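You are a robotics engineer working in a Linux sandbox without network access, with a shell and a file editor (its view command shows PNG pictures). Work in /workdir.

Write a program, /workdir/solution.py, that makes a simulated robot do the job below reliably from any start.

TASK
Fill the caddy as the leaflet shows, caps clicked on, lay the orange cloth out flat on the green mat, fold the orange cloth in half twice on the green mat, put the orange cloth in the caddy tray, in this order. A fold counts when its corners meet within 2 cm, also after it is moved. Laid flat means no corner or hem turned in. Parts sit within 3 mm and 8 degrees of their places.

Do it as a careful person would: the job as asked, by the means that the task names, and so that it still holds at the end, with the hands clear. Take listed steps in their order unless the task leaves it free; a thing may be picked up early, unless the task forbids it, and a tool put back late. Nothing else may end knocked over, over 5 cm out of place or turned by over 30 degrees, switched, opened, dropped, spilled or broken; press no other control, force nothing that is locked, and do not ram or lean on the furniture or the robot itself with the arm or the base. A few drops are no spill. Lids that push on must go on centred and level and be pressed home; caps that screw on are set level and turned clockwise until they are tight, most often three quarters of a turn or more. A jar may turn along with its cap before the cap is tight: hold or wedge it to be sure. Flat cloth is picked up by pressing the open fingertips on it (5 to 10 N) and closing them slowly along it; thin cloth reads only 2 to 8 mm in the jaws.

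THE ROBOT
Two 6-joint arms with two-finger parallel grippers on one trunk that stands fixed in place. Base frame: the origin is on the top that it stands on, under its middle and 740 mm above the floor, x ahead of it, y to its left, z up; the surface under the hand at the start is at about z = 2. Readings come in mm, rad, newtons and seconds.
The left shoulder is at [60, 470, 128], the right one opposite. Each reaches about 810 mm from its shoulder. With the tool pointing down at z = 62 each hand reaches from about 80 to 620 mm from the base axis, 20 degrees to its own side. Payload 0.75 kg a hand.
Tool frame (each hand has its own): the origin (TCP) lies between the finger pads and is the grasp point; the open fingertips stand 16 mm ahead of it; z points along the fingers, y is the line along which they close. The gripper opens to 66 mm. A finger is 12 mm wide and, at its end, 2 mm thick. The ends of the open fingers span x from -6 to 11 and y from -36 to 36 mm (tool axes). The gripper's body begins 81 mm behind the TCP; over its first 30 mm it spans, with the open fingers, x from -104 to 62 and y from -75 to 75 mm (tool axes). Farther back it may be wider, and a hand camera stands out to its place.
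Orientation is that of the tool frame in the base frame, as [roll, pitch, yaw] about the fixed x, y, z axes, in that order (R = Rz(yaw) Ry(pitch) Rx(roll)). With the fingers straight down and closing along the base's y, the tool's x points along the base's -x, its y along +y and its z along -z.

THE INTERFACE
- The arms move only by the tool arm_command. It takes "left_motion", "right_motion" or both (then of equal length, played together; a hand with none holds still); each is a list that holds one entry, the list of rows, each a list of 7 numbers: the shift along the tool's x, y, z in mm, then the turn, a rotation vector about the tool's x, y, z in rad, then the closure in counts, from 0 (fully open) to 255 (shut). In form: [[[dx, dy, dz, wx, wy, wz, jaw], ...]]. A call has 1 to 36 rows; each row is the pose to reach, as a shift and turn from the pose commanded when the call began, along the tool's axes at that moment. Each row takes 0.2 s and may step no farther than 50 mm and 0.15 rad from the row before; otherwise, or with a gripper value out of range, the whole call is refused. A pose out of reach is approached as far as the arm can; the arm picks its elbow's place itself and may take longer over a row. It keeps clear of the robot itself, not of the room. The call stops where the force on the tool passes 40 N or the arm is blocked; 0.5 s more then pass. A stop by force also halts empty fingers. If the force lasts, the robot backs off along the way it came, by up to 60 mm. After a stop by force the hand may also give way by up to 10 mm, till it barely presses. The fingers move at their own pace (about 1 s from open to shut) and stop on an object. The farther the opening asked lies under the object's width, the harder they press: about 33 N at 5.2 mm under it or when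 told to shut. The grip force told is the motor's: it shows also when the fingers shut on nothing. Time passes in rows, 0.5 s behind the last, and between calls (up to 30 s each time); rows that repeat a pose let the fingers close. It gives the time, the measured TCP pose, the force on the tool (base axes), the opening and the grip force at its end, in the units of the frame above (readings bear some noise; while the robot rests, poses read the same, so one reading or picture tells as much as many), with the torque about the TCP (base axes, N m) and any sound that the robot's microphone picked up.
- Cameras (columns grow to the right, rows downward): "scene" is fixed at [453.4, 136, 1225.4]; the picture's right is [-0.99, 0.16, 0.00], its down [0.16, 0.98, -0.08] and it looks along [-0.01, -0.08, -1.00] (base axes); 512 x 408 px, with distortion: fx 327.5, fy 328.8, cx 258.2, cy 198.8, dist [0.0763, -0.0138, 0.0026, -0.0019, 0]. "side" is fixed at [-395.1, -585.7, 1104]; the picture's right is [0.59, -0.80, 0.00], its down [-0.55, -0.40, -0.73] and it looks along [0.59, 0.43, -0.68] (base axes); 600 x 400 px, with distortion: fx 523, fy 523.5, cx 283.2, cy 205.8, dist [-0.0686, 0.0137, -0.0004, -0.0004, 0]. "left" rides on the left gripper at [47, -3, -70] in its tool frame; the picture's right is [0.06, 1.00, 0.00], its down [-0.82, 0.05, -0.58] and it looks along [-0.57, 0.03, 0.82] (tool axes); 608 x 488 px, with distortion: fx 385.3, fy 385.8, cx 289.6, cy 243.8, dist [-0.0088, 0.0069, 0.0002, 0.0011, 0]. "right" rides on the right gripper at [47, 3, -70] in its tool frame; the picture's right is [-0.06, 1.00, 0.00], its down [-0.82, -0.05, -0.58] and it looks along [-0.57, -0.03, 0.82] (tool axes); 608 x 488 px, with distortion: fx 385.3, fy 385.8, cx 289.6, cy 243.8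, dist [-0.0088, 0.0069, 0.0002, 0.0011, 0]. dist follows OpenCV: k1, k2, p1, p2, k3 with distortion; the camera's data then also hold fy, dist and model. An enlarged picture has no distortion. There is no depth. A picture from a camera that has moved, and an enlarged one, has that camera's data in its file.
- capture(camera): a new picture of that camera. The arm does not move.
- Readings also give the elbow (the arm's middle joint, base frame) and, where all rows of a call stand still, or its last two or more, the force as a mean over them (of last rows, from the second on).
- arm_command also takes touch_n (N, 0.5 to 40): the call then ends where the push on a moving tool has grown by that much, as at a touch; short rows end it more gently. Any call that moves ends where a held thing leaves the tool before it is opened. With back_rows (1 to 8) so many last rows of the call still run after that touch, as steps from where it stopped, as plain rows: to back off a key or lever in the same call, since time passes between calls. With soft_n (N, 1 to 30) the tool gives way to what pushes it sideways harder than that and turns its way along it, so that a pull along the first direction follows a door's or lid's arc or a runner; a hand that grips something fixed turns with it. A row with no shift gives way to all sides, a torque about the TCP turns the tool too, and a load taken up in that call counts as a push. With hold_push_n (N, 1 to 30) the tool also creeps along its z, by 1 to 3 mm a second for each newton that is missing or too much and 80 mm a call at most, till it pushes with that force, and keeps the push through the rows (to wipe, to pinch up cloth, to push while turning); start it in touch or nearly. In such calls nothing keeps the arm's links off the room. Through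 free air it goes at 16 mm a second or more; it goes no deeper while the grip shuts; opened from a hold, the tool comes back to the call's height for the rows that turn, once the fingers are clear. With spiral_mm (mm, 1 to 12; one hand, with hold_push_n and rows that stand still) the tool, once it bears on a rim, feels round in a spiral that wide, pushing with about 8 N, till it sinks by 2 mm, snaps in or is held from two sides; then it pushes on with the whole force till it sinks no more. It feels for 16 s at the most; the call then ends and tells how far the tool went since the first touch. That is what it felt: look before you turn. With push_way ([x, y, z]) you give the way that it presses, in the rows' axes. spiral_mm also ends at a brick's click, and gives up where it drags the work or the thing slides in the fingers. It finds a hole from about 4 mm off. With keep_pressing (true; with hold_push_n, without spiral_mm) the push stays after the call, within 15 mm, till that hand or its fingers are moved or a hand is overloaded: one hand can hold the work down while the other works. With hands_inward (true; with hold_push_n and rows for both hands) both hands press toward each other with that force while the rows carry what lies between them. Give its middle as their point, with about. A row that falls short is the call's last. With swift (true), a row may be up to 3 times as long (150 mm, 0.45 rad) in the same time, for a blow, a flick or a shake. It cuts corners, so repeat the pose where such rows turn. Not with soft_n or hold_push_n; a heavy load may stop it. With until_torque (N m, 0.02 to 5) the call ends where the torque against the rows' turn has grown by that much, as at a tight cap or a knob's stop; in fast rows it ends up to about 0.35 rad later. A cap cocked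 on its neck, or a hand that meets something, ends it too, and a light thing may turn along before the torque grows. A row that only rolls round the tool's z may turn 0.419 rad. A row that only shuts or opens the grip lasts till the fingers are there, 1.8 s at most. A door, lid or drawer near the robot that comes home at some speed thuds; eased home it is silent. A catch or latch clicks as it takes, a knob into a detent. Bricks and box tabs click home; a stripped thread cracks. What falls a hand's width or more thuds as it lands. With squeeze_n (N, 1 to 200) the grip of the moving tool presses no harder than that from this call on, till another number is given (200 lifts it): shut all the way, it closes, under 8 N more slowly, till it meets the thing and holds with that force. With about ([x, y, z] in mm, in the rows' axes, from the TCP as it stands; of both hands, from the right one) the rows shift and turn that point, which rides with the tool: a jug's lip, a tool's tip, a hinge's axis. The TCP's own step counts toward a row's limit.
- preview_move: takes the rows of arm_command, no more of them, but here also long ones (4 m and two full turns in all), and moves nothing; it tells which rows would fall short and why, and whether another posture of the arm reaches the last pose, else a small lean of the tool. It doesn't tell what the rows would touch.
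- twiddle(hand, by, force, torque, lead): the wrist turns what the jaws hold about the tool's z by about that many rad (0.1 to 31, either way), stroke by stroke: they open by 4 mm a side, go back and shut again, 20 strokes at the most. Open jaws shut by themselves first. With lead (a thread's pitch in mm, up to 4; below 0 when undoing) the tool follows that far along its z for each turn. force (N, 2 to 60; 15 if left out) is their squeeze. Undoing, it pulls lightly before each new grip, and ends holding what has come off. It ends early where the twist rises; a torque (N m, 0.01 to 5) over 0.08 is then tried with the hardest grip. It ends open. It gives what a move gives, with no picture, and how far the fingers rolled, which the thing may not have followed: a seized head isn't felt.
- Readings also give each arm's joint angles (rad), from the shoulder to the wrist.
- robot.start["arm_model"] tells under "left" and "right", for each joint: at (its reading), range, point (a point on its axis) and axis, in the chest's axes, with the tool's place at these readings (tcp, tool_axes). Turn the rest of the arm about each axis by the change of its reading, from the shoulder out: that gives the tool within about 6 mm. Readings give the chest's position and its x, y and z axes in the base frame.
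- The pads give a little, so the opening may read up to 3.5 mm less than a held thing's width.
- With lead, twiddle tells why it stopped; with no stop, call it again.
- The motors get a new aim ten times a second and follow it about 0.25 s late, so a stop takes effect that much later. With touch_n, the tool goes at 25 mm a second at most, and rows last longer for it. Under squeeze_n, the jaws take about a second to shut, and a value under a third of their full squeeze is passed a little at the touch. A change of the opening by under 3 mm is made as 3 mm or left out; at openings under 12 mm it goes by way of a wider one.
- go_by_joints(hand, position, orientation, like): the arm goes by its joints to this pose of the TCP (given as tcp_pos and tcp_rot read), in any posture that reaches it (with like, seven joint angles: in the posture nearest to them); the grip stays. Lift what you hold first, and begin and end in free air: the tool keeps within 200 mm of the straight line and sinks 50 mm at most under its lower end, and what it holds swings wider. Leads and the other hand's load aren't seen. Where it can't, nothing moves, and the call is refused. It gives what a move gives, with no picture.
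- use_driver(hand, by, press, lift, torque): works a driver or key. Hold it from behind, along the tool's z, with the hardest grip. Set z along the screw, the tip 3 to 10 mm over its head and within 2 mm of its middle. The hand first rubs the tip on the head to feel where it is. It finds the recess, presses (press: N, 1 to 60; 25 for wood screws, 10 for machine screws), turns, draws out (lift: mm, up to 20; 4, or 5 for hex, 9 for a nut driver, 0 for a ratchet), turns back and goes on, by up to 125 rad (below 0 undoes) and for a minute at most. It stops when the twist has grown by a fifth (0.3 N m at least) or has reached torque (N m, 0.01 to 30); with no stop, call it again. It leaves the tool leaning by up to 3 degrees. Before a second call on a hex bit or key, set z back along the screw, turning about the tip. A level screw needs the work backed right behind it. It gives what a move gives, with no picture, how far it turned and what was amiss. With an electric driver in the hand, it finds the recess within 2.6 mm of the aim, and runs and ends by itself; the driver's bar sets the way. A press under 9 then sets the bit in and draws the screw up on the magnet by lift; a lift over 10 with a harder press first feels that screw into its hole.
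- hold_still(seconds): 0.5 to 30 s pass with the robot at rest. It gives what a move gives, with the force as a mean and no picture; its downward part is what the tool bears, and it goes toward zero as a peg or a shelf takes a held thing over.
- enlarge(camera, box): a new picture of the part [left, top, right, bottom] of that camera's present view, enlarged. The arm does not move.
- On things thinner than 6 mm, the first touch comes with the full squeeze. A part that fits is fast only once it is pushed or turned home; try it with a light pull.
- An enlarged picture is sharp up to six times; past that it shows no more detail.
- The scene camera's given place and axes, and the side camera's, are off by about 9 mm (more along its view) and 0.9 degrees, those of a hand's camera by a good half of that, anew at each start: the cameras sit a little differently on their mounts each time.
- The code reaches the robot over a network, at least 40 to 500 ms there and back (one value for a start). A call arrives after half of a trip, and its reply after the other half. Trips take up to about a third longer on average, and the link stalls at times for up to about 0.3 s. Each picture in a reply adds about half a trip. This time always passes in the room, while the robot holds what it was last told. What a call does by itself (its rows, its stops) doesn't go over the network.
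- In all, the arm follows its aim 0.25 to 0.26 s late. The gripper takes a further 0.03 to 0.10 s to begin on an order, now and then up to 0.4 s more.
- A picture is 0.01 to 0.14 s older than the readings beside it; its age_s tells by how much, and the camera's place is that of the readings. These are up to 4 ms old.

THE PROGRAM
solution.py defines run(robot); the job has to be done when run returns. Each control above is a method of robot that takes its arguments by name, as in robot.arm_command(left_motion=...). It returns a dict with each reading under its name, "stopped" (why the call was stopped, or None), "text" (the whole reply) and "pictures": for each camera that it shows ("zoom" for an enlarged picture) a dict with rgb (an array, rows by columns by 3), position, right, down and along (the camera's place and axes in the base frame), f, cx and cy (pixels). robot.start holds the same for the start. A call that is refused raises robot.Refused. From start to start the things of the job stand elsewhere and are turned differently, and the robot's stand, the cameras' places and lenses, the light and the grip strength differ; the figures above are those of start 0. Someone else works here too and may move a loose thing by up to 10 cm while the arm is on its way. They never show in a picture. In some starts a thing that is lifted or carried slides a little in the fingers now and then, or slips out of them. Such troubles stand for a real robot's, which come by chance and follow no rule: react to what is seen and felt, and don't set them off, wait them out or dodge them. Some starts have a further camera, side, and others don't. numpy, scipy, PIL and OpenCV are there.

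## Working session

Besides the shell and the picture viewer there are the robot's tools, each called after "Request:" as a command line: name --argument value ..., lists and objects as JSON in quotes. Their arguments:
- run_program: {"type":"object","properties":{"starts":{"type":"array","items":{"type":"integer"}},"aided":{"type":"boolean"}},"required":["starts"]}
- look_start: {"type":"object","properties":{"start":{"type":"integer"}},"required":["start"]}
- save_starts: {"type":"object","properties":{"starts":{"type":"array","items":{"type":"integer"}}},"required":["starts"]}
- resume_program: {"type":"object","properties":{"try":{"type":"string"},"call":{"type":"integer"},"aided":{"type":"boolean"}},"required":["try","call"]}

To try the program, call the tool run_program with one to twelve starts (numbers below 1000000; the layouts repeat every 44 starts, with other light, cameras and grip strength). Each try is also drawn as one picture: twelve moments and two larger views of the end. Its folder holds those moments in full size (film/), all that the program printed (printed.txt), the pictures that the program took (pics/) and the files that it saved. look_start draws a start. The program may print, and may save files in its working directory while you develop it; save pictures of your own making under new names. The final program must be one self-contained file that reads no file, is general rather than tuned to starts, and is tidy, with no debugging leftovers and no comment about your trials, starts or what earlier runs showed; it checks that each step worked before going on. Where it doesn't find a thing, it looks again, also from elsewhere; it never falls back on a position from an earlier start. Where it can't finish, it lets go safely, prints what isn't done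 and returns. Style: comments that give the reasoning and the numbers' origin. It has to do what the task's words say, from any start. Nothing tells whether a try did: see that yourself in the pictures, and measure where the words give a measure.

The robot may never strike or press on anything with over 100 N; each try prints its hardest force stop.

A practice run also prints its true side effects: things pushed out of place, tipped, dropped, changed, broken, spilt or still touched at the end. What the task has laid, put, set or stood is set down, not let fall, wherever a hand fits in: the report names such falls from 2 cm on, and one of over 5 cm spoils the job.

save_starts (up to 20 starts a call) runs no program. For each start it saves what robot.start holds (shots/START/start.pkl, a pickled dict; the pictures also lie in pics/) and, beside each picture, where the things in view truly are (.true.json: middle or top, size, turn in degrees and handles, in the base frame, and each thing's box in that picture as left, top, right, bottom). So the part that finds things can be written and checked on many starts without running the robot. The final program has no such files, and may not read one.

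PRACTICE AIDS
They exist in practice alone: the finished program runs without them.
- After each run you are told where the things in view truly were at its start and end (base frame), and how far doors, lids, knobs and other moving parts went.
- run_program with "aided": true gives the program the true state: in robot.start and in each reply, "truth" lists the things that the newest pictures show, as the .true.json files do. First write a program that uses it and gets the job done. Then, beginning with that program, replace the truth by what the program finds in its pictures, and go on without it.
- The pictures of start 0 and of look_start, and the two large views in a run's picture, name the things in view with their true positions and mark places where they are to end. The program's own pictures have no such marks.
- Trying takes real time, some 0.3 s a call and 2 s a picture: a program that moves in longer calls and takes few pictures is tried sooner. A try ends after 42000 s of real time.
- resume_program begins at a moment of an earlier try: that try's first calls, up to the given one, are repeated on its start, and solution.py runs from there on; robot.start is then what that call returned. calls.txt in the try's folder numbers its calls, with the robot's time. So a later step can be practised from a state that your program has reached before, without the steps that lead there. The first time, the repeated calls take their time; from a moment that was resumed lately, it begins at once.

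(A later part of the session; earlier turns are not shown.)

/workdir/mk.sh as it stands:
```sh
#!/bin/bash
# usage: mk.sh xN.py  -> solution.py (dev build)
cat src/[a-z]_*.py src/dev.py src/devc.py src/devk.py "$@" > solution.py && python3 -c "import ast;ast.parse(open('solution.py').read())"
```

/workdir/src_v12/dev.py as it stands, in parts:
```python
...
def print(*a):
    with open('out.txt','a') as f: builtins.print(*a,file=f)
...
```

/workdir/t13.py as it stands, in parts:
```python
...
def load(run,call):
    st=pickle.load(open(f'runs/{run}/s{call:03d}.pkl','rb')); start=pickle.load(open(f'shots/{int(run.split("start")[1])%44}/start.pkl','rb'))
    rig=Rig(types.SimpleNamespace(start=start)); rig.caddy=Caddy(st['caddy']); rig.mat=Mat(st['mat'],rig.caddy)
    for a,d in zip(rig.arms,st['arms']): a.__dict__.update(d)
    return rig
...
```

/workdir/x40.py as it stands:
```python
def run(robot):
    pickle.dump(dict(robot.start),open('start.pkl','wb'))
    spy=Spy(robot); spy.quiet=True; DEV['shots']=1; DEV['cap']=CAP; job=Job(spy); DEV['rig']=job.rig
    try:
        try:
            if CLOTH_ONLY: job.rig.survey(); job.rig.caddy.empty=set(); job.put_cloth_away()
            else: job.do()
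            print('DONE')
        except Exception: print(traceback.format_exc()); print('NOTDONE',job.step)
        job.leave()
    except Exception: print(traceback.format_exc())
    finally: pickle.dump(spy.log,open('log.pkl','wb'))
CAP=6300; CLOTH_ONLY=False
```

```bash
cd /workdir && cat src/f_cloth.py
```

```text
# ---------------------------------------------------------------------------
# The cloth's outline on the table.
# ---------------------------------------------------------------------------

CLOTH_SIDE, CLOTH_TOP = 276.0, 3.0


def largest(mask):
    count, labels, stats, _ = cv2.connectedComponentsWithStats(mask.astype(np.uint8))
    return labels == 1 + np.argmax(stats[1:, cv2.CC_STAT_AREA]) if count > 1 else mask


def cloth_and_table(camera):
    """Where a picture shows the cloth, and where it shows the bare mat, table or caddy."""
    rgb = camera.rgb
    smooth = cv2.GaussianBlur(rgb.astype(np.float32), (0, 0), 0.7)
    cloth = grown(orange(rgb), 1) & (smooth[..., 0] > 1.12 * smooth[..., 1])
    cloth = binary_fill_holes(cv2.morphologyEx(cloth.astype(np.uint8), cv2.MORPH_OPEN, np.ones((2, 2))))
    # The glossy fingers mirror the table's blue.
    return cloth, grown(green(rgb) | blue(rgb), 2) & ~cloth & ~grown(robot_mask(rgb) | camera.fingers, 3)


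class Vertex:
    """A point where the outline turns outward.

    A free corner of the cloth is sharp and square, with straight hems; where a fold or a crumple
    makes the vertex, it seldom is all three.  `belief` tells from 0 to 1 how much it looks free.
    """

    def __init__(self, rim, place):
        nearest = np.argmin(length(rim - place))
        bend, middles, self.hems = min((self.sides(rim, nearest + k) for k in range(-8, 9, 2)), key=lambda s: s[0])
        steps = np.linalg.lstsq(self.hems.T * [1, -1], middles[1] - middles[0], rcond=None)[0]
        blunt = length(rim - middles[0] - steps[0] * self.hems[0]).min()
        skew = np.arcsin(np.clip(self.hems[0] @ self.hems[1], -1, 1))
        self.flaw = length([bend / 3, skew / 0.17, blunt / 3.5])
        self.place, self.belief = place, 1 / (1 + (self.flaw / 1.5) ** 4)
        self.outward = unit(place - rim[(nearest + np.arange(-40, 41)) % len(rim)].mean(0))

    def along_hem(self, side):
        """The way out along one hem: the one turned counter-clockwise from `outward` for side 1, the other for -1."""
        angle = max(side * wrap(bearing(-hem) - bearing(self.outward)) for hem in self.hems)
        return turn(Z * side * np.clip(angle, 0.5, 1.05)) @ self.outward

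    @staticmethod
    def sides(rim, index):
        """Lines along the rim from 5 to 32 mm on either side, and how far the rim strays from them."""
        points = rim[(index + np.outer([1, -1], np.arange(5, 32))) % len(rim)]
        middles, ways = points.mean(1), unit(points[:, 14:].mean(1) - points[:, :13].mean(1))
        return np.abs(np.cross(points - middles[:, None], ways[:, None])[..., 2]).max(1).sum(), middles, ways


class Outline:
    """The cloth's footprint, from pictures taken from several sides, in cells of 1 mm."""

    def __init__(self, cameras, around, half=330, z=CLOTH_TOP):
        self.cameras, self.origin = cameras, at_height(np.round(around) - half, z)
        size = (2 * half + 1,) * 2
        points = self.origin + np.stack([*np.indices(size), np.zeros(size)], -1)
        covered, bare = np.zeros((2, *size), bool)
        for camera in cameras:
            pixels = camera.project(points)
            for cells, mask in zip((covered, bare), cloth_and_table(camera)):
                cells |= sample(np.pad(mask, 1).astype(np.float32), pixels + 1) > 0.5
        # What stands high seems to lie farther off, so only what no picture shows bare is counted.
        self.mask = largest(covered & ~bare & (points[..., 0] < 620))
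        self.area = self.mask.sum()
        self.found = self.area > 400
        if self.found:
            self.middle = points[self.mask].mean(0)
            self.inside = distance_transform_edt(self.mask) - distance_transform_edt(~self.mask)
            contour = max(cv2.findContours(self.mask.astype(np.uint8), cv2.RETR_EXTERNAL, cv2.CHAIN_APPROX_NONE)[0], key=len)
            # So much of the rim has no bare table beside it: a finger or the picture's border cuts it.
            self.cut = self.world(contour[~grown(bare, 4)[contour[:, 0, 1], contour[:, 0, 0]]])
            rim = gaussian_filter1d(self.world(contour), 1.0, axis=0, mode="wrap")
            run = np.r_[0, np.cumsum(length(np.diff(rim, axis=0)))]
            self.rim = np.stack([np.interp(np.arange(run[-1]), run, rim[:, k]) for k in range(3)], -1)
            self.hull = self.world(cv2.approxPolyDP(cv2.convexHull(contour), 5.0, True))

    def world(self, contour):
        return self.origin + np.c_[contour[:, 0, ::-1], np.zeros(len(contour))]

    def vertices(self):
        return [Vertex(self.rim, place) for place in self.hull]

    def depth(self, points):
        """How far these points lie inside the footprint."""
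        return sample(self.inside, (np.asarray(points) - self.origin)[..., 1::-1])

    def box(self, along):
        """The smallest rectangle around the footprint: its axes, the first one nearest to `along`, and its size."""
        angle = np.radians(cv2.minAreaRect(self.rim[:, :2].astype(np.float32))[2])
        axes = turn(Z * (bearing(along) + wrap(4 * (angle - bearing(along))) / 4))
        return axes, np.ptp(self.rim @ axes[:, :2], axis=0)

    def corners(self, along):
        """The outermost points, seen along that way: far left, far right, near right, near left."""
        axes = self.box(along)[0]
        return np.array([self.farthest(axes @ way) for way in ([1, 1, 0], [1, -1, 0], [-1, -1, 0], [-1, 1, 0])])

    def farthest(self, way):
        return self.rim[np.argmax(self.rim @ way)]

    def squared(self, first, second):
        """Where the two sides meet that face these ways; that holds also if a finger hides the very corner."""
        near = self.rim[length(self.rim - self.farthest(first + second)) < 55]
        return first * (near @ first).max() + second * (near @ second).max() + self.origin[2] * Z

    def edge(self, point, inward, within=30):
        """Where a line that comes in this way meets the cloth, near this point."""
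        line = point + np.arange(-within, within, 0.5)[:, None] * inward
        inside = self.depth(line) > 0 if self.found else [True]
        if inside[0] or not np.any(inside):
            raise Setback("the cloth is not where it was")
        return line[np.argmax(inside)]

    def pinch_near(self, vertex, along, width, inset):
        """The spot nearest to a vertex where both fingertips, `width` apart, stand so far inside."""
        offsets = np.stack([*np.indices((61, 61)) * 2.0 - 60, np.zeros((61, 61))], -1).reshape(-1, 3)
        feet = np.array([a * width / 2 * along + b * 5 * np.cross(Z, along) for a in (-1, 1) for b in (-1, 1)])
        shortfall = np.maximum(0, inset - self.depth(vertex + offsets[:, None] + feet)).mean(1)
        return vertex + offsets[np.argmin(length(offsets) + 8 * shortfall)]


# ---------------------------------------------------------------------------
# Hands on the cloth.  A spot is where a hand's fingertips are, with the tool's axes.
# ---------------------------------------------------------------------------

PINCH_WIDTH, PINCH_FORCE = 36.0, 8.5
DRAG_LAG = 6.0  # how far a pressed hand trails its command
HELD = 0.7  # the jaws read 2 mm or more on cloth, and 0 on nothing
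HAND = np.vstack([HAND_BODY, finger_points(PINCH_WIDTH)])
# The tray's three walls, the block with the wells, and the parts that stand in them, as boxes in the caddy's axes.
FILLED_CADDY = [((-131, -100, 0), (-127, 100, 24)), ((-131, -100, 0), (65, -96, 24)), ((-131, 96, 0), (65, 100, 24)),
                ((65, -100, 0), (131, 100, 24)), ((86, -82, 0), (106, 0, 84)), ((76, -6, 0), (116, 34, 51)), ((80, 52, 0), (112, 84, 99))]


def tip_of(arm):
    return arm.pose[0] + arm.pose[1] @ TIP


def holds(arm):
    return arm.jaw == SHUT and arm.width > HELD


def yaw_along(way, near):
    """Of the two yaws at which the fingers close along this way, the one nearer to `near`."""
    return near + wrap(2 * (bearing(way) + np.pi / 2 - near)) / 2


def needed(pose):
    if not pose:
        raise Setback("a hand has no room there")
    return pose


def drawn_back(spot, distance):
    return tip_pose(spot[0] - distance * spot[1][:, 2], spot[1])


def apart(*poses):
    """Whether the two hands have room beside each other in these poses."""
    left, right = (place + HAND @ axes.T for place, axes in poses)
    return length(poses[0][0] - poses[1][0]) > 330 or cKDTree(left).query(right)[0].min() > 18


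class ClothHands:
    def __init__(self, rig):
        self.rig, self.mat = rig, rig.mat
        # The cloth is laid out as near to the robot's middle line as the mat allows.
        self.spot = self.mat.world([-20, min(-55 - self.mat.place[1], 58), CLOTH_TOP])
        self.along, self.left_way = self.mat.axes[:, 0], self.mat.axes[:, 1]
        self.tried = []  # where the cloth was held in vain since it was last laid
        self.closed = []  # the vertices of a folded cloth at which it has no corner
        self.busy = False  # whether the hands may still be at the cloth

    def note(self, *a):
        pass

    def gap(self, pose):
        """The room between a hand and the furniture, the caddy, and the parts that stand in its wells."""
        points = pose[0] + HAND @ pose[1].T
        own = self.rig.caddy.own(points)
        return min(room_gap(self.mat, points), *(box_gap(own, *box).min() for box in FILLED_CADDY))

    def hand_at(self, arm, tip, yaw, grounded=False, planning=False):
        """The pose with the fingertips at `tip`, leaning as little as reach and room ask; None if there is none.

        On the table the hand leans only about the line of its fingertips, so that both touch.
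        Plans leave some reach in hand for what a closer look may change.
        """
        own = arm.heading(tip)
        for elbow, lean in itertools.product((0.72, 0.55)[:2 - planning], np.arange(0, 0.61 if grounded else 1.01, 0.05)):
            axes = tool_axes(yaw, lean * np.sign(np.cos(yaw - own))) if grounded else tool_axes(own, lean, own - yaw)
            if arm.reaches(tip_pose(tip, axes), elbow) and self.gap(tip_pose(tip, axes)) > (8 if elbow > 0.7 else 3):
                return tip_pose(tip, axes)
        return None

    def eased(self, arm, tip, axes):
        """The pose with the fingertips at `tip`, leant away from the shoulder where the reach asks for it."""
        poses = [tip_pose(tip, turn(np.cross(level(arm.heading(tip)), Z) * lean) @ axes) for lean in np.arange(0, 0.71, 0.05)]
        return next((pose for pose in poses if arm.reaches(pose, 0.7)), poses[-1])

    def facing(self, arm, tip, axes):
        """A pose 100 mm from the spot, with that in the camera's view."""
        poses = [drawn_back((tip, turn(np.cross(level(arm.heading(tip)), Z) * lean) @ axes), 100) for lean in np.arange(0, 0.71, 0.05)]
        return next((pose for pose in poses if arm.reaches(pose, 0.7)), poses[-1])

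    def look(self, around, distance=470, whole=True):
        """The cloth's outline, seen from above by the hands that are free.

        They turn and look again while fingers hide a part of it, or of its part around that place.
        """
        rig, cameras = self.rig, []
        arms = [arm for arm in rig.arms if not holds(arm)]
        for spin in (0, 0.7, -0.7):
            views = {}
            for arm in arms:
                poses = (rig.view_of(arm, around, 0, lean, spin, distance, 0.15) for lean in np.arange(0.0, 0.9, 0.1))
                views[arm] = next((pose for pose in poses if arm.reaches(pose, 0.6)), rig.home(arm))
            rig.swing(views, jaws={arm: 0 for arm in arms})
            cameras += [rig.look(arm) for arm in arms]
            outline = Outline(cameras, around)
            if not outline.found or (whole | (length(outline.cut - around) < 90)).sum() < 8:
                break
        return outline

    def find(self, around):
        """Looks for the cloth there, and then all over the table."""
        for place in [around] + [self.mat.world([x, y, 0]) for x, y in ((0, -330), (0, 0), (-120, -200), (-50, 250))]:
            outline = self.look(place)
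            if outline.found and length(outline.middle - place) > 120:
                outline = self.look(outline.middle)
            if outline.area > 6000:
                return outline
        raise Trouble("the cloth was not found")

    def hover(self, poses):
        """Brings these hands to their poses, and any other empty one out of their way."""
        rig = self.rig
        if len(poses) == 1:
            rig.swing({arm: poses.get(arm) or rig.home(arm) for arm in rig.arms if not holds(arm)})
            return
        # The hands turn while they are well apart, and then come in straight.
        wide = {}
        for arm, (place, axes) in poses.items():
            options = [(place + share * unit(rig.home(arm)[0] - place), axes) for share in (90, 60, 30)]
            wide[arm] = next((pose for pose in options if arm.reaches(pose) and self.gap(pose) > 7), poses[arm])
        rig.swing({arm: rig.home(arm) for arm in rig.arms})
        rig.swing(wide)
        rig.move({arm: [pose] for arm, pose in poses.items()})

    def pressing(self, arms, force):
        """Options for a call that presses straight down.  Two hands can only press along their fingers."""
        return dict(hold_push_n=force, **({"push_way": (arms[0].aim[1].T @ -Z).tolist()} if len(arms) == 1 else {}))

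    def touch(self, spots, width, force):
        """Sets the fingertips on the cloth, so far apart."""
        rig, arms = self.rig, list(spots)
        rig.move({arm: [tip_pose(tip + 30 * Z, axes)] for arm, (tip, axes) in spots.items()},
                 jaws={arm: jaw_for(width) for arm in arms})
        rig.settle(arms, 1.5, 2)
        rig.move({arm: [tip_pose(tip + 4 * Z, axes)] for arm, (tip, axes) in spots.items()}, speed=60, free=False)
        rig.stay({arm: arm.jaw for arm in arms}, rows=3, **self.pressing(arms, force))

    def slide(self, orders, force, lag=DRAG_LAG):
        """Each hand shifts along the table in step with its slowly working fingers; orders are (shift, jaw)."""
        rows = {}
        for arm, (shift, jaw) in orders.items():
            before, arm.jaw = jaw_for(arm.width), jaw
            shares = (jaw_steps(arm, 6) - before) / (jaw - before) if abs(jaw - before) > 20 else np.linspace(0, 1, 7)[1:]
            ahead = lag * shift / max(length(shift), 1)
            rows[arm] = [tuple((place + ahead + share * shift, axes) for place, axes in (arm.reading, arm.aim)) for share in shares]
        self.rig.send(rows, gradually=True, **(self.pressing(list(orders), force) if force else {}))
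        for arm in orders:
            arm.goal, arm.target = arm.q, None

    def pinch(self, spots, width):
        """Gathers a ridge between the pressed fingertips."""
        self.touch(spots, width, PINCH_FORCE)
        self.slide({arm: (0 * Z, SHUT) for arm in spots}, PINCH_FORCE)
        self.note("pinch")

    @staticmethod
    def check_hold(arms):
        if not all(map(holds, arms)):
< truncated lines 289-503 >
..., turn(away * lean) @ left.pose[1])
                   for rise in (0, 20, 40, 60) for lean in (0, 0.25, 0.4, 0.55))
        return next((option for option in options if left.reaches(option) and self.gap(option) > 3
                     and all(apart(option, pose) for pose in poses)), None)

    def swing_top_layer(self, apex, pivot):
        """No picture tells which of two corners lies on top.  But a wipe takes only the top layer
        along, so the right hand swings that out beyond the other.  False if it has no room to."""
        arm = self.rig.right
        start, shift = apex + 55 * self.along + 3 * Z, 50 * np.cross(Z, unit(at_height(pivot - apex, 0)))
        for axes in itertools.islice(self.wipings(arm, start, shift), 9):
            room = self.room_for([tip_pose(start + step, axes) for step in (0 * Z, shift, 80 * Z)])
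            if room:
                self.rig.move({self.rig.left: [room]}, free=False)
                self.hover({arm: self.eased(arm, start + 80 * Z, axes)})
                self.touch({arm: (start, axes)}, 14, 4)
                self.slide({arm: (shift, arm.jaw)}, 4)
                self.lift([arm], 110)
                return True
        return False

    def take_apex(self, held, other):
        """The right hand lets its end of the triangle go, and pinches up the top layer's corner at the apex."""
        arm = self.rig.right
        self.release([other], 10)
        outline = self.look_closely((held.anchor + other.anchor) / 2 - 195 * self.along)
        apex = outline.farthest(-self.along)
        self.note("wipe", outline, [Vertex(outline.rim, apex)])
        if self.swing_top_layer(apex, held.anchor):
            outline = self.look_closely(apex + 20 * self.left_way)
        vertex = max(outline.vertices(), key=lambda v: v.place @ (0.35 * self.left_way - self.along) - 4 * min(v.flaw, 5))
        self.note("apex %.1f" % vertex.flaw, outline, [vertex])
        angle = wrap(bearing(self.left_way) - bearing(held.anchor - vertex.place))
        pinch = needed(self.plan_pinch(arm, outline, vertex, vertex.along_hem(-1), angle))
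        self.rig.move({held.arm: [needed(self.room_for([pinch.pose(0, True), pinch.open_pose(110, False)]))]}, free=False)
        self.take(outline, [pinch])
        return held, pinch

    def lay_paths(self, pinches, lead, span, scale=1.0):
        """Both hands' paths up to where the cloth hangs, out to `span`, and down to where it lies.

        The hands go the way `lead`, and the cloth follows them; `scale` is for a shorter one.
        """
        line, middle = pinches[0].anchor - pinches[1].anchor, (pinches[0].anchor + pinches[1].anchor) / 2
        angle = wrap(bearing(self.left_way) - bearing(line))
        left, right = (turn(Z * angle) @ p.beyond for p in pinches)
        # The hands use all the room between the easel and the robot.  The left one keeps to its
        # place beside the caddy, however far the right one goes out.
        start = self.spot - 200 * lead + (CLOTH_SIDE / 2 - left @ self.left_way) * self.left_way
        gathered = max(0, (left + right) @ lead / 2)
        end, scale = start + (scale * 372 - gathered) * lead, min(scale, 1 - gathered / CLOTH_SIDE)

        def held(left, share, distance):
            places = left, left - distance * turn(Z * angle * share) @ unit(line)
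            return [p.moved(place, angle * share) for p, place in zip(pinches, places)]

        stages, first = [], max(NARROWEST, length(line))
        for share in np.linspace(0, 1, 5):
            place = middle + (start - first / 2 * self.left_way - middle) * share + first / 2 * turn(Z * angle * share) @ unit(line)
            stages.append((held(place, share, first), min(305, 45 + 400 * share)))
        # The hem touches down with the hands at about 250 mm.  A flat descent there keeps it from turning under.
        stages += [(held(place, 1, span), height) for place, height in
                   ((start, 305), (start + 30 * scale * lead, 268 * scale), (start + 140 * scale * lead, 195 * scale), (end - 45 * lead, 30), (end, 24))]
        poses = [[needed(p.pose(height)) for p in pair] for pair, height in stages]
        paths = dict(zip(self.rig.arms, map(list, zip(*poses))))
        if pinches[0].planned_only:
            needed(all(apart(*pair) for pair in poses) and all(arm.follows(path) for arm, path in paths.items()))
        return paths, stages[-1][0]

    def lay(self, pinches, lead, scale=1.0):
        """Hangs the cloth taut between the hands and lays it down.  Returns the pinches, still held just above the table."""
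        rig = self.rig
        asked = max(NARROWEST, length(pinches[0].anchor - pinches[1].anchor))
        paths = self.lay_paths(pinches, lead, asked, scale)[0]
        rig.move({arm: path[:5] for arm, path in paths.items()}, speed=160, turning=0.8, rest=1, free=False)
        # The right hand steps outward until the hands no longer get apart: then the cloth is taut.
        span = first = length(tip_of(rig.left) - tip_of(rig.right))
        while asked < 322:
            asked += 15
            rig.move({rig.right: [self.lay_paths(pinches, lead, asked, scale)[0][rig.right][5]]}, free=False)
            before, span = span, length(tip_of(rig.left) - tip_of(rig.right))
            if span - before < 8:
                break
        self.note("taut %.0f from %.0f asked %.0f F%.0f" % (span, first, asked, rig.right.force[1] - rig.left.force[1]))
        self.check_hold(rig.arms)
        paths, ends = self.lay_paths(pinches, lead, span + 2, scale)
        rig.move({arm: path[6:] for arm, path in paths.items()}, speed=140, free=False)
        self.note("laid")
        self.check_hold(rig.arms)
        self.tried = []
        return ends

    def open_up(self, outline):
        """Lays the cloth out, however it lies."""
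        held = self.lay(self.take_opposite(outline), self.along, 0.75)
        # Hands that got less far apart hold no opposite corners, and what they have laid has no apex.
        if length(held[0].anchor - held[1].anchor) > CLOTH_SIDE + 14:
            held = self.lay(self.take_apex(*held), -self.along)
        self.release(held)

    def lay_again(self, outline):
        """Lays an open cloth anew from two clean neighbouring corners; False if the hands find no such pair."""
        offers = []
        for pair in itertools.permutations(outline.vertices(), 2):
            line = pair[0].place - pair[1].place
            angle, aside = wrap(bearing(self.left_way) - bearing(line)), np.cross(Z, unit(line))
            aside *= np.sign((pair[0].place - outline.middle) @ aside)
            # No cloth lies beyond the line between neighbours.
            if (225 < length(line) < 290 and abs(angle) < 2.0 and max(v.flaw for v in pair) < 2.3 and sum(v.flaw for v in pair) < 3.3
                    and ((outline.rim - pair[0].place) @ aside).max() < 20
                    and not any(length(v.place - place) < 25 for v in pair for place in self.tried + self.closed)):
                cost = pair[0].flaw + pair[1].flaw + abs(angle) / 2 + (CLOTH_SIDE - length(line)) / 20
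                # A pinch along the hem between the hands tends to roll the side hem under, so it is the second choice.
                for hems in itertools.product((1, -1), repeat=2):
                    offers.append((cost + hems.count(-1), pair, np.sign(np.cross(line, aside)[2]) * np.array([1, -1]) * hems, angle, aside))
        for _, pair, sides, angle, aside in sorted(offers, key=lambda offer: offer[0]):
            pinches = [self.plan_pinch(arm, outline, vertex, vertex.along_hem(side), angle)
                       for arm, vertex, side in zip(self.rig.arms, pair, sides)]
            # The same face stays up.
            lead = self.along * np.sign(turn(Z * angle) @ aside @ self.along)
            try:
                needed(all(pinches) and all(apart(*poses) for poses in itertools.product(
                    *((p.open_pose(), p.pose(0, True), p.open_pose(110, False)) for p in pinches))))
                self.lay_paths(pinches, lead, length(pinches[0].anchor - pinches[1].anchor))
            except Setback:
                continue
            self.note("pair 0", outline, pair)
            self.take(outline, pinches)
            self.release(self.lay(pinches, lead))
            return True
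        return False

    def stroke(self, outline, sign, least):
        """Presses on both far corners (sign 1) or both near ones, and draws them to their places, or beyond.

        That straightens their hem and the sides, and unrolls what is turned under at the other end.
        """
        rig, out = self.rig, sign * self.along
        corners = outline.corners(X)[[0, 1] if sign > 0 else [3, 2]]
        shifts = self.spot + CLOTH_SIDE / 2 * out + (CLOTH_SIDE / 2 + 4) * np.outer([1, -1], self.left_way) - corners
        shifts += out * max(0, least - (shifts @ out).mean())
        # Cloth can only be drawn: what the hands have in common sideways must not outweigh the pull.
        common, pull = shifts.mean(0) @ self.left_way, (shifts @ out).mean()
        shifts -= (common - np.clip(common, -pull / 2, pull / 2)) * self.left_way
        spots = {}
        for arm, corner, shift in zip(rig.arms, corners, shifts):
            options = []
            for spin in np.arange(-2.8, 2.81, 0.4):
                yaw = arm.heading(corner) + spin
                tip = outline.pinch_near(corner, level(yaw + np.pi / 2), 14, 8)
                poses = [self.hand_at(arm, tip + step, yaw, True) for step in (0 * Z, 1.2 * shift, 70 * Z)]
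                if all(poses) and self.gap(tip_pose(tip, poses[1][1])) > 5:
                    options.append((max(pose[1][2, 2] for pose in poses) + 0.02 * abs(spin), tip, poses[1][1]))
            spots[arm] = min(needed(options), key=lambda option: option[0])[1:]
        self.hover({arm: self.eased(arm, tip + 80 * Z, axes) for arm, (tip, axes) in spots.items()})
        self.touch(spots, 14, 4)
        self.slide({arm: (shift, arm.jaw) for arm, shift in zip(rig.arms, shifts)}, 4)
        self.note("stroked %s" % shifts[:, :2].round().tolist())
        self.lift(rig.arms, 110)

    def rub_out(self, outline, index, reach):
        """One hand pins the cloth down, and the other rubs outward over a corner whose very tip is turned in.

        Such a tip is jammed in its crease, and stays so when the cloth is only hung up or drawn along.
        """
        arm, other = self.rig.arms[::1 if index in (0, 3) else -1]
        out = outline.box(X)[0] @ unit([(1, 1, 0), (1, -1, 0), (-1, -1, 0), (-1, 1, 0)][index])
        ahead = outline.rim @ out
        start = outline.rim[ahead > ahead.max() - 8].mean(0) - 15 * out
        pin = start - 220 * out
        spots = needed(next(({arm: (start, first), other: (pin, second)}
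                             for first, second in itertools.product(self.wipings(arm, start, reach * out), self.wipings(other, pin, out))
                             if apart(tip_pose(start, first), tip_pose(pin, second))), None))
        self.hover({hand: self.eased(hand, tip + 80 * Z, axes) for hand, (tip, axes) in spots.items()})
        self.touch({other: spots[other]}, 0, 8)
        self.rig.stay({other: SHUT}, rows=6, keep_pressing=True, hold_push_n=22, push_way=(other.sinking_way() @ other.aim[1]).tolist())
        self.touch({arm: spots[arm]}, 0, 5)
        self.note("rubbing %s" % tip_of(arm).round())
        self.slide({arm: (reach * out, SHUT)}, 5)
        self.note("rubbed %s" % tip_of(arm).round())
        for hand in spots:
            self.lift([hand], 110)

    def in_place(self, outline, shortest):
        """Whether the corners are in their places on the mat, with the whole cloth between them."""
        corners = outline.corners(X)
        off = np.abs(self.mat.own(corners) - self.mat.own(self.spot))[:, :2] - CLOTH_SIDE / 2
        return (outline.area > 0.96 * CLOTH_SIDE ** 2 and length(corners - np.roll(corners, 1, 0)).min() > shortest
                and np.all(np.abs(off) < [20, 32]) and np.all(np.abs(self.mat.own(corners)[:, :2]) < MAT_HALF))

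    def flatten(self, around):
        """Returns the outline of the cloth, flat on the mat."""
        strokes = rubs = lays = sign = 0
        drawn = set()  # the blunt corners that the last stroke, at the other end, should have unrolled
        while self.rig.time < TIME_LIMIT:
            try:
                if self.busy:
                    self.let_go()
                outline = self.find(around)
                around, share, corners = outline.middle, outline.area / CLOTH_SIDE ** 2, outline.corners(X)
                sides = length(corners - np.roll(corners, 1, 0))
                blunt = {k for k, corner in enumerate(corners) if Vertex(outline.rim, corner).flaw > (CURLED if strokes + rubs > 1 else CLEAN)}
                self.note("square %.3f sides %s flaws %s off %s" % (share, sides.round(), np.round([Vertex(outline.rim, c).flaw for c in corners], 1), (around - self.spot)[:2].round()))
                # A low wrinkle that three strokes have left in a hem is put up with.
                if not blunt and self.in_place(outline, CLOTH_SIDE - (9 if strokes < 3 else 16)):
                    return outline
                if rubs >= RUBS and len(blunt) == 1 and self.in_place(outline, CLOTH_SIDE - 22):
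                    print("The tip of one corner of the cloth stays turned in.")
                    return outline
                stuck = [k for k in drawn if Vertex(outline.rim, corners[k]).flaw > CURLED]
                drawn, self.busy = set(), True
                if stuck and share > 0.92 and rubs < RUBS:
                    strokes, rubs = 0, rubs + 1
                    self.note("rub %d" % min(stuck), outline)
                    self.rub_out(outline, min(stuck), 34 + 8 * ((rubs - 1) % 3))
                elif (share > (0.82 if sides[1::2].mean() > 243 else 0.89) and length(around - self.spot) < 90
                      and strokes < (6 if share > 0.95 else 4)):
                    # The ends take turns, and the first is the one that has farther to go.  A hem
                    # that is turned under at the other end takes twice its width to unroll.
                    sign = -sign if strokes else np.sign((self.spot - around) @ self.along)
                    strokes, drawn = strokes + 1, blunt & ({2, 3} if sign > 0 else {0, 1})
                    self.note("smooth", outline)
                    self.stroke(outline, sign, np.clip(2 * (CLOTH_SIDE - 4 - sides[::2].mean()), 36 if drawn else 8, 52))
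                else:
                    strokes, lays, around = 0, lays + 1, self.spot
                    if lays > 2 or not self.lay_again(outline):
                        lays = 0
                        self.open_up(outline)
                self.busy = False
            except Setback as setback:
                self.note("setback %s" % setback)
                self.busy = True
        raise Trouble("there is no time left to lay the cloth out anew")
```

```bash
cd /workdir && ./mk.sh x40.py && cat dry10.py | head -60 && (time python3 dry10.py 2>&1 | tail -30)
```

```text
exec(open('/workdir/dry4.py').read().split("if len(sys.argv)==1")[0])
Folding.trim=lambda *a:None; G['holds']=lambda a:a.jaw==255
def sg(self,orders,_=0):
    self.rig.move({a:[p] for a,(p,j) in orders.items()})
    for a,(p,j) in orders.items(): a.jaw=j
Folding.shift_and_grip=sg
W=[2.]
Arm.width=property(lambda s:W[0],lambda s,v:None)
def note(s,tag,o=None,pair=()):
    S['tag']=tag[:12]
    if tag=='laid': S['poly']=rect(s.middle,X,280,144)
    if tag.startswith('lifted'): W[0]=S['w2']
    if tag.startswith(('nearly','over')): print('  ',tag)
ClothHands.note=note; ClothHands.shot=lambda s,t,*a:note(s,t)
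for my in (-40,-140):
  for dx,dy,a,w2 in ((20,32,0,2.),(8,20,.08,2.),(8,20,-.08,2.),(-14,-32,0,2.)):
    rig,w=make(my); print(my,dx,dy,a); W[0]=2.; S['w2']=w2
    S['poly']=rect(w.spot+dx*X+dy*Y,level(a),276,276); S['C']=S['poly'][:120:30]; o=w.look(w.spot)
    def f():
        o2=w.fold_first(o); w.fold_second(o2)
    attempt('fold',f); rig.left.jaw=rig.right.jaw=0
    S['poly']=rect(w.middle+69*X,level(a/3),140,140); o=w.look(w.middle)
    attempt('carry',lambda:w.carry(o))
-40 20 32 0
  HANDS fold 9
   over [[470.0, -34.0], [458.0, -135.0]]
-40 8 20 0.08
   over [[470.0, -34.0], [458.0, -135.0]]
-40 8 20 -0.08
   over [[470.0, -34.0], [458.0, -135.0]]
-40 -14 -32 0
   over [[470.0, -34.0], [458.0, -135.0]]
-140 20 32 0
   over [[471.0, -75.0], [458.0, -176.0]]
-140 8 20 0.08
   over [[471.0, -75.0], [458.0, -176.0]]
-140 8 20 -0.08
   over [[471.0, -75.0], [458.0, -176.0]]
-140 -14 -32 0
  WARN fold left [ 205. -114.   47.] elbow 0.42 pitch 1.51 step 0.16 gap 159
  WARN fold left [ 205. -114.   21.] elbow 0.46 pitch 1.51 step 0.04 gap 144
   over [[471.0, -75.0], [458.0, -176.0]]
real	0m12.285s
user	0m11.945s
sys	0m0.557s
```

```bash
cd /workdir && (time python3 dry3.py 2>&1 | tail -12) && cat src/dev.py src/devc.py src/devk.py | head -130
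```

```text
Traceback (most recent call last):
  File "/workdir/dry3.py", line 22, in <module>
    for s in (range(44) if sys.argv[1]=='all' else sys.argv[1].split(',')):
                           ~~~~~~~~^^^
IndexError: list index out of range


# ---- dev only ----
import builtins, pickle, time, traceback
np.set_printoptions(suppress=True,linewidth=200,precision=1)
def print(*a):
    with open('out.txt','a') as f: builtins.print(*a,file=f)
class Spy:
    def __init__(s,robot):
        s._r=robot; s.start=robot.start; s.Refused=robot.Refused; s.log=[]; s.t0=time.time(); s.last=robot.start; s.truth={}; s.npic=0; s.quiet=False
        s.note(robot.start); s.my=s.truth['green mat']['top'][1] if 'green mat' in s.truth else None
    def note(s,r):
        T=r.get('truth') or []
        for t in (T['things'] if isinstance(T,dict) else T): s.truth[t['name']]=t
    def __getattr__(s,k):
        f=getattr(s._r,k)
        def g(**kw):
            r=f(**kw); s.note(r)
            d={a:v for a,v in r.items() if a!='pictures'}; d.update(call=k,kw=kw,wall=time.time()-s.t0); s.log.append(d)
            if 'time_s' in r: s.last=r
            if k=='go_by_joints' and not s.quiet: print(f"  #{len(s.log)} t={r['time_s']} gbj {kw['hand']}",np.array(r[kw['hand']+'_tcp_pos'])-kw['position'],r['stopped'])
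            if k=='arm_command' and not s.quiet:
                o={a:v for a,v in kw.items() if 'motion' not in a}
                for h in ('left','right'):
                    if h+'_motion' in kw:
                        arm=getattr(DEV['rig'],h); arm.read(r); p=arm.pose[0]; m=kw[h+'_motion'][0]
                        print(f"  #{len(s.log)} t={r['time_s']} w={time.time()-s.t0:.0f} {h[0]} n={len(m)} jaw={m[-1][6]} p={p} err={(p-arm.target[0]) if arm.target else ''} F={r[h+'_wrist_force']} wd={r[h+'_width']} {o or ''}")
            if r.get('stopped'): print(f'     #{len(s.log)} TEXT',r['stopped'][:160])
            if 'heard' in r: print(f'     #{len(s.log)} SOUND',r['heard'])
            return r
        return g
DEV={}
def tw(p):
    """true base frame -> my frame"""
    rig=DEV['rig']; return rig.mat.world(np.array(p,float)-[374,rig.robot.my,0])
def tcloth(tag=''):
    c=DEV['rig'].robot.truth['orange cloth']; C=tw(c['own_corners'])
    if tag: print('  CLOTH',tag,C.round().astype(int).tolist(),c['lies_open'],c['top_z'])
    return C
def film(name,P,half=260):
    rig=DEV['rig']; r=rig.robot
    if name not in rig.fixed_cameras: return
    c=Camera(r.start['pictures'][name]); u=c.project(np.array(P,float)); k=half*c.focus[0]/c.depth(P); H,W=c.rgb.shape[:2]
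    r.enlarge(camera=name,box=[int(v) for v in (max(0,u[0]-k*W/H),max(0,u[1]-k),min(W,u[0]+k*W/H),min(H,u[1]+k))])
_lf=Rig.learn_from
def _learn_from(self,arm,camera):
    n=len(arm.sightings); c=_lf(self,arm,camera)
    if len(arm.sightings)>n:
        s=arm.sightings[-1][1]; d=s.change[:3]+np.cross(s.change[3:6],arm.pose[0]-s.camera.position)
        print(f'  #{len(self.robot.log)} sight {arm.name} n={s.count} share={s.share:.2f} tip moved {d} rot {length(s.change[3:6])*57.3:.2f}')
    else: print(f'  #{len(self.robot.log)} no sighting {arm.name}')
    return c
Rig.learn_from=_learn_from
def dev_run(robot,job):
    spy=Spy(robot); rig=DEV['rig']=Rig(spy)
    try: job(rig)
    except Exception: print(traceback.format_exc())
    finally: pickle.dump(spy.log,open('log.pkl','wb'))
def save_outline(o,tag,marks=()):
    """plan picture of an outline + its cameras, for offline work"""
    C=tcloth(); n=len(DEV['rig'].robot.log)+DEV.get('base',0); save_state()
    pickle.dump(dict(cams=[{k:v for k,v in c.__dict__.items() if k!="smooth"} for c in o.cameras],around=o.origin+330,C=C,mat=DEV['rig'].mat.place,tag=tag,marks=marks),open(f'o{n:03d}.pkl','wb'))
def save_state():
    rig=DEV['rig']; keep=lambda o,drop:{k:v for k,v in o.__dict__.items() if k not in drop}
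    pickle.dump(dict(arms=[dict(keep(a,('sightings','lens')),sightings=[(q,dict(equations=s.equations,places=s.places,pose=(s.camera.position,s.camera.axes))) for q,s in a.sightings]) for a in rig.arms],
        mat=rig.mat.place,anchor=rig.landmarks[0].place,caddy=rig.caddy.place,empty=rig.caddy.empty,my=rig.robot.my,truth=rig.robot.truth),open(f's{len(rig.robot.log)+DEV.get("base",0):03d}.pkl','wb'))
def resume_run(robot,job,run,call):
    import types
    st=pickle.load(open(f'/workdir/runs/{run}/s{call:03d}.pkl','rb')); import os; p=f'/workdir/runs/{run}/start.pkl'; start=pickle.load(open(p if os.path.exists(p) else f'/workdir/shots/{int(run.split("start")[1])%44}/start.pkl','rb'))
    spy=Spy(robot); spy.start=start; spy.truth=st['truth']; spy.my=st['my']; rig=DEV['rig']=Rig(spy); DEV['base']=call
    rig.caddy=Caddy(st['caddy']); rig.caddy.empty=st['empty']; rig.mat=Mat(st['mat'],rig.caddy); rig.mat.loose=.5; rig.surveyed=True; an=Caddy(st.get('anchor',st['caddy'])); an.stale=True; rig.landmarks=[an,rig.mat]
    for a,d in zip(rig.arms,st['arms']):
        a.__dict__.update(d); a.gains=d.get('gains'); a.sightings=[(q,types.SimpleNamespace(equations=s['equations'],places=s['places'],camera=a.lens.placed(*s['pose']))) for q,s in d['sightings']]
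    try: job(rig)
    except Exception: print(traceback.format_exc())
    finally: pickle.dump(spy.log,open('log.pkl','wb'))
# ---- dev: caddy notes ----
NAMES=dict(zip(['spray','putty pot','swab tube','teal cap','purple cap','black cap','brush'],['screen spray','putty pot','yellow swab tube','teal spray cap','purple pot cap','black tube cap','red dust brush']))
SHOTS=[]
def tpart(p):
    t=DEV['rig'].robot.truth.get(NAMES[p.name])
    return (np.full(3,np.nan),None) if t is None else (tw(t['centre'])-Z*p.height/2,t.get('tilt'))
def _cnote(B,tag,part,*a):
    rig=B.rig; n=len(rig.robot.log)+DEV.get('base',0); f2=lambda v:np.array2string(np.asarray(v),precision=2); t=f'#{n} t={rig.robot.last.get("time_s")} {tag} {part and part.name}'
    tr=tpart(part) if part else None
    if tag=='found': print(t,[(p.name[:3],None if p.foot is None else length(p.foot-tpart(p)[0]).round(1).item()) for p in B.parts if not p.done])
    elif tag in('pick','put'): print(t.upper(),part.foot,'lean %.2f head %.2f gap %.1f'%(a[0].lean,a[0].heading,a[0].gap))
    elif tag=='spot': print('  ',t,'moved',f2(a[0].pose[0]-part.foot),'vs true',a[0].pose[0]-tr[0],tr[1],a[0].count,'%.2f'%a[0].share)
    elif tag=='load': print('  ',t,'moved',f2((a[0].pose[0]-B.load_pose()[0])@B.arm.pose[1]),'tilt',(a[0].pose[1]-B.load_pose()[1])@B.arm.pose[1][:,:2]*57.3,'vs true',a[0].pose[0]-tr[0],tr[1],[round(float(f.share),2) for f in a[2]],'w',B.arm.width)
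    elif tag=='well': print('  ',t,None if a[0] is None else f2(a[0]-rig.caddy.well(part.well)))
    elif tag in('hover','peck','in'): print('  ',t,f2(a[0]),'F',B.arm.force)
    elif tag=='press': print('  ',t,a[0],a[1].get('heard'),a[2],'true',tr[0]-tpart(part.on)[0],tr[1],tpart(part.on)[1],'F',B.arm.force)
    else: print(t,*a)
CaddyWork.note=_cnote


# ---- dev: cloth notes ----
def _cnote(self,tag,o=None,pair=()):
    rig=self.rig; r=rig.robot
    if 'orange cloth' in r.truth:
        c=r.truth['orange cloth']; C=tw(c['own_corners']); t=f"{C.round().astype(int).tolist()} {c['lies_open']} {c['top_z']}"
    else: C=np.zeros((4,3)); t=''
    extra=' '.join('c%d:%.0f/%.2f'%(np.argmin(length(C-v.place)),length(C-v.place).min(),v.belief) for v in pair)
    print(f"K #{len(r.log)+DEV.get('base',0)} t={r.last.get('time_s',0):.0f} w={time.time()-r.t0:.0f} |{tag} {extra}| {[a.width for a in rig.arms]} |{t}")
    if o is not None and not DEV.get('dry'):
        n=len(r.log)+DEV.get('base',0); save_state()
        pickle.dump(dict(cams=[{k:v for k,v in c.__dict__.items() if k!="smooth"} for c in o.cameras],around=o.origin+330,C=C,mat=rig.mat.place,tag=tag,marks=[(v.place,v.place) for v in pair]),open(f'o{n:03d}.pkl','wb'))
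ClothHands.note=_cnote
def _shot(self,tag,*arms):
    if DEV.get('shots',1):
        for a in arms: self.rig.picture(a)
    self.note(tag+' '+' '.join(str(tip_of(a).round().astype(int)).replace(' ',',') for a in self.rig.arms))
ClothHands.shot=_shot
_cn=ClothHands.note
def _cnote2(self,tag,o=None,pair=()):
    _cn(self,tag,o,pair)
    if tag.startswith('taut') and DEV.get('hangs') and not DEV.get('dry'):
        P=(tip_of(self.rig.left)+tip_of(self.rig.right))/2-120*Z
        film('side' if 'side' in self.rig.fixed_cameras else 'scene',P,220)
ClothHands.note=_cnote2
def _cnote3(self,tag,o=None,pair=()):
    _cnote2(self,tag,o,pair)
    if tag.startswith(('trail','pair','smooth')) and not DEV.get('dry') and time.time()-self.rig.robot.t0>DEV.get('cap',1e9): raise Trouble('dev cap')
ClothHands.note=_cnote3
real	0m0.551s
user	0m0.637s
sys	0m0.069s
```

```bash
cd /workdir && sed -n 286,505p src/f_cloth.py
```

```text
    @staticmethod
    def check_hold(arms):
        if not all(map(holds, arms)):
            raise Setback("the cloth slipped out")

    def wipings(self, arm, start, shift):
        """The tool's axes with which a wipe has room; first those with the fingertips one behind the other."""
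        ahead = yaw_along(shift, arm.heading(start))
        for spin in sorted(np.arange(-2.8, 2.81, 0.4), key=abs):
            poses = [self.hand_at(arm, start + step, ahead + spin, True) for step in (0 * Z, shift, 70 * Z)]
            if all(poses):
                axes = max((pose[1] for pose in poses[:2]), key=lambda axes: axes[2, 2])
                if all(self.gap(tip_pose(start + share * shift, axes)) > 3 for share in (0, 0.5, 1)):
                    yield axes

    def lift(self, arms, height):
        for arm in arms:
            arm.target = None
        self.rig.move({arm: [self.eased(arm, tip_of(arm) + height * Z, arm.pose[1])] for arm in arms}, speed=120, free=False)
        for arm in arms:
            self.rig.fix_aim(arm)

    def let_go(self):
        """Leaves what the hands still hold of the cloth on the mat, and takes them away."""
        rig = self.rig
        last = next((arm for arm in rig.arms if holds(arm) and np.any(np.abs(self.mat.own(tip_of(arm))) > [*MAT_HALF, 40])), None)
        others = [arm for arm in rig.arms if arm is not last]
        rig.stay({arm: jaw_for(max(arm.width, 50)) for arm in others}, rows=2)
        rig.go_home(others)
        if last:
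            # It comes down aslant, toward the hand's own side, so that the cloth doesn't pile up.
            rig.rise([last])
            rig.fix_aim(last)
            side = np.sign(last.shoulder[1]) * Y
            for place in (at_height(290 * X - 60 * side, 290), at_height(self.spot - 20 * X + 140 * side, 16)):
                rig.swing({last: self.eased(last, place, tool_axes(last.heading(place)))})
            self.tried.append(place)
            rig.stay({last: jaw_for(50)}, rows=2)
            rig.go_home([last])
        self.busy = False


# ---------------------------------------------------------------------------
# Laying the cloth out flat.
#
# A cloth that hangs from one corner has the opposite one lowest, and one that hangs from both has
# the other two lowest.  So the right hand trails the heap out by a corner, the left takes the far
# one, and they lay the cloth down as a triangle.  The right hand changes over to its apex, and
# they lay it again from these two neighbours.  The last wrinkles are wiped out.
# ---------------------------------------------------------------------------

# The trail runs near the robot, where the right hand gets high enough and the left one reaches its far end.
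TRAIL_START, TRAIL_END = np.array([230.0, 20.0, CLOTH_TOP]), np.array([230.0, -415.0, CLOTH_TOP])

NARROWEST = 185.0  # between upright hands, each 150 mm wide
# A corner that lies flat has less flaw than the first; one whose tip is turned in, more than the
# second.  In between are tips that only curl up a little.
CLEAN, CURLED = 1.9, 3.3
RUBS = 6
TIME_LIMIT = 2400.0  # s; the whole job takes about 700 s when nothing goes wrong


class Pinch:
    """One fingertip stays at `anchor`, and the other comes to it from `anchor + PINCH_WIDTH * out`."""

    def __init__(self, hands, arm, anchor, out, yaw, vertex):
        self.hands, self.arm, self.anchor, self.out, self.yaw, self.vertex = hands, arm, anchor, out, yaw, vertex
        self.beyond, self.planned_only = vertex.place - anchor, True

    def moved(self, anchor, angle=0.0):
        other = copy.copy(self)
        other.anchor, other.yaw = anchor, self.yaw + angle
        other.out, other.beyond = turn(Z * angle) @ self.out, turn(Z * angle) @ self.beyond
        return other

    def open_pose(self, height=0.0, grounded=True):
        tip = self.anchor + self.out * PINCH_WIDTH / 2 + Z * height
        return self.hands.hand_at(self.arm, tip, self.yaw, grounded, self.planned_only)

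    def pose(self, height=0.0, grounded=False):
        return self.hands.hand_at(self.arm, self.anchor + Z * height, self.yaw, grounded, self.planned_only)


def trail_turn(vertex):
    """The turn that has a vertex lead the trail, as far as the wrist allows."""
    return np.clip(wrap(bearing(-Y) - bearing(vertex.outward)), -1.6, 1.6)


class Flattening(ClothHands):
    def plan_pinch(self, arm, outline, vertex, out, angle=0.0):
        """A pinch that closes along `out`, which is along a hem: the cloth buckles most readily that way.

        Of the two yaws that do so, the hand takes the one that suits a later turn by `angle`.
        """
        own = arm.heading(vertex.place) - angle / 2
        for twist in (0, 0.2, -0.2, 0.4, -0.4):
            along = turn(Z * twist) @ out
            anchor = outline.pinch_near(vertex.place, along, PINCH_WIDTH, 7) - along * PINCH_WIDTH / 2
            pinch = Pinch(self, arm, anchor, along, yaw_along(along, own), vertex)
            if pinch.open_pose(0) and pinch.open_pose(110, False) and pinch.pose(0, True) and pinch.pose(40):
                return pinch
        return None

    def take(self, outline, pinches):
        """Each hand pinches up its vertex, after a look from close by; one that misses tries farther in."""
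        rig, cameras = self.rig, outline.cameras
        self.tried += [p.vertex.place for p in pinches]
        self.hover({p.arm: p.open_pose(110, False) for p in pinches})
        # At a folded cloth's rim the fingers would get the lower layers too.
        insets, self.closed = (16, 12, 7) if self.closed else (7, 11, 16), []
        for inset in insets:
            spots = {}
            for p in pinches:
                close = Outline(cameras + [rig.picture(p.arm)], p.vertex.place, 110)
                near = close.rim[length(close.rim - p.vertex.place) < 48] if close.found else []
                if not len(near):
                    raise Setback("the cloth is not where it was")
                vertex = near[np.argmax(near @ p.vertex.outward)]
                middle = close.pinch_near(vertex, p.out, PINCH_WIDTH, inset)
                p.anchor = middle - p.out * PINCH_WIDTH / 2
                p.beyond, p.planned_only = vertex - p.anchor, False
                spots[p.arm] = (middle, needed(p.open_pose())[1])
            self.touch(spots, PINCH_WIDTH, 6)
            self.slide({p.arm: (-PINCH_WIDTH / 2 * p.out, SHUT) for p in pinches}, 6)
            self.note("shut")
            pinches, cameras = [p for p in pinches if not holds(p.arm)], []
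            if not pinches:
                return
            self.lift([p.arm for p in pinches], 35)
            rig.move({p.arm: [needed(p.open_pose(110, False))] for p in pinches}, jaws={p.arm: 0 for p in pinches})
        raise Setback("the pinch missed the cloth")

    def release(self, pinches, height=5):
        """Lets go just above the table: a tip that is turned under would be pressed into a lasting crease.

        The inner finger stays, and the outer one brushes the ridge outward.
        """
        self.rig.move({p.arm: [needed(p.pose(height))] for p in pinches}, speed=50, free=False)
        self.slide({p.arm: (22 * p.out, jaw_for(44)) for p in pinches}, 0, 2)
        self.note("open")
        self.lift([p.arm for p in pinches], 120)

    def trail_path(self, pinch, angle, scale=1.0):
        """Up to where the cloth hangs free, and down to the right at a flat angle; `scale` is for a cloth that hangs short."""
        way = scale * (TRAIL_END - TRAIL_START)
        stages = [(pinch.anchor, 40, 0), (0.6 * pinch.anchor + 0.4 * TRAIL_START, 230, 0.3), (TRAIL_START - 60 * Y, 372 * scale, 1),
                  (TRAIL_START, 372 * scale, 1), (TRAIL_START + 0.3 * way, 300 * scale, 1), (TRAIL_START + 0.88 * way, 30, 1), (TRAIL_START + way, 24, 1)]
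        path = [needed(pinch.moved(place, angle * share).pose(height)) for place, height, share in stages]
        return needed(pinch.arm.follows(path) and path), pinch.moved(TRAIL_START + way, angle)

    def take_first(self, outline):
        """The right hand pinches up the vertex that is most like a free corner, and sticks out the most."""
        # On a tight heap few vertices look like corners, so there it counts more which is handy.
        looks, handy = (1, 1) if outline.area < 0.235 * CLOTH_SIDE ** 2 else (1.5, 0.2)

        def worth(vertex):
            offset = vertex.place - outline.middle
            return (looks * vertex.belief + (length(offset) - handy * offset[1]) / 200
                    - sum(length(vertex.place - place) < 25 for place in self.tried + 2 * self.closed))

        for vertex, side in itertools.product(sorted(outline.vertices(), key=worth, reverse=True), (1, -1)):
            try:
                pinch = needed(self.plan_pinch(self.rig.right, outline, vertex, vertex.along_hem(side), trail_turn(vertex)))
                self.trail_path(pinch, trail_turn(vertex))
            except Setback:
                continue
            self.note("trail", outline, [vertex])
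            self.take(outline, [pinch])
            return pinch
        self.fetch(outline)
        raise Setback("the cloth lay out of the right hand's reach")

    def fetch(self, outline):
        """Takes hold of the cloth anywhere, so that let_go() brings it to the mat."""
        for place in sorted(outline.rim[::25], key=lambda place: length(place - self.spot)):
            tip = outline.pinch_near(place, Y, 44, 12) + 14 * Z
            for arm in self.rig.arms:
                pose = self.hand_at(arm, tip, yaw_along(Y, arm.heading(tip)), True)
                if pose and outline.depth([tip])[0] > 10:
                    self.hover({arm: self.eased(arm, tip + 110 * Z, pose[1])})
                    self.pinch({arm: (tip, pose[1])}, 44)
                    self.lift([arm], 90)
                    return
        raise Trouble("the cloth lies out of reach")

    def look_closely(self, place):
        outline = self.look(place, 340, False)
        if not outline.found:
            raise Setback("the cloth is not where it was")
        return outline

    def take_opposite(self, outline):
        """The right hand trails the cloth out and keeps hold; the left one pinches up the corner that came last."""
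        rig = self.rig
        held = self.take_first(outline)
        angle, scale = trail_turn(held.vertex), 1.0
        for _ in range(3):
            path, held = self.trail_path(held, angle, scale)
            rig.move({held.arm: path[:4]}, speed=170, turning=0.9, rest=2, free=False)
            rig.move({held.arm: path[4:]}, speed=170, free=False)
            self.check_hold([held.arm])
            outline = self.look_closely(held.anchor + 330 * scale * Y)
            vertex = Vertex(outline.rim, outline.farthest(Y))
            pinch = next(filter(None, (self.plan_pinch(rig.left, outline, vertex, vertex.along_hem(side), np.pi / 4) for side in (-1, 1))), None)
            self.note("far %.1f/%.0f%s" % (vertex.flaw, length(vertex.place - held.anchor), "-" if not pinch else "S" if pinch.out[0] < 0 else "T"), outline, [vertex])
            if pinch:
                self.take(outline, [pinch])
                return pinch, held
            # A cloth that hung short has ended beyond the left hand's reach, so it is trailed again, less far.
            angle, scale = 0, np.clip((length(vertex.place - held.anchor) + 10) / 372, 0.65, scale - 0.05)
            rig.swing({rig.left: rig.home(rig.left)})
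        raise Setback("the far corner is out of reach")

    def room_for(self, poses):
        """A pose in which the left hand, with the corner that it holds, is out of the way of the right one in these."""
        left = self.rig.left
        away = np.cross(Z, unit(at_height(tip_of(left) - poses[0][0], 0)))
        options = (tip_pose(tip_of(left) + rise * Z, turn(away * lean) @ left.pose[1])
                   for rise in (0, 20, 40, 60) for lean in (0, 0.25, 0.4, 0.55))
        return next((option for option in options if left.reaches(option) and self.gap(option) > 3
```

```bash
cd /workdir && (time python3 dry3.py 3,10,38 2>&1 | tail -12); ls runs | tail -14; python3 - <<'E'
import pickle,glob
p=glob.glob('/workdir/runs/063*start98/start.pkl')[0]
s=pickle.load(open(p,'rb'))
T=s['truth']
for t in (T['things'] if isinstance(T,dict) else T):
    if 'spray' in t['name']: print(t['name'],t.get('centre'))
E
```

```text
  File "<string>", line 2925, in run
  File "<string>", line 2749, in do
  File "<string>", line 2757, in put_cloth_away
  File "<string>", line 2418, in flatten
  File "<string>", line 1950, in find
  File "<string>", line 1942, in look
  File "<string>", line 1782, in __init__
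  File "<string>", line 1739, in cloth_and_table
AttributeError: 'Camera' object has no attribute 'fingers'

NOTDONE 1
38 spr.6/28 spr.2/47>.2/20 put.1/25>.1/8 swa.0/19>.0/20 tea.7/11 tea.1/24>.1/35 pur.6/11 pur.1/24>.1/11 bla.8/23 bla.1/24>.1/49 bru.0/15>.0/14 3s
062_start79
062_start85
063_start43
063_start49
063_start50
063_start51
063_start52
063_start55
063_start57
063_start59
063_start60
063_start61
063_start77
063_start98
screen spray [661.0, 254.0, 45.0]
teal spray cap [543.0, 273.0, 13.0]
real	0m11.358s
user	0m11.611s
sys	0m0.128s
```

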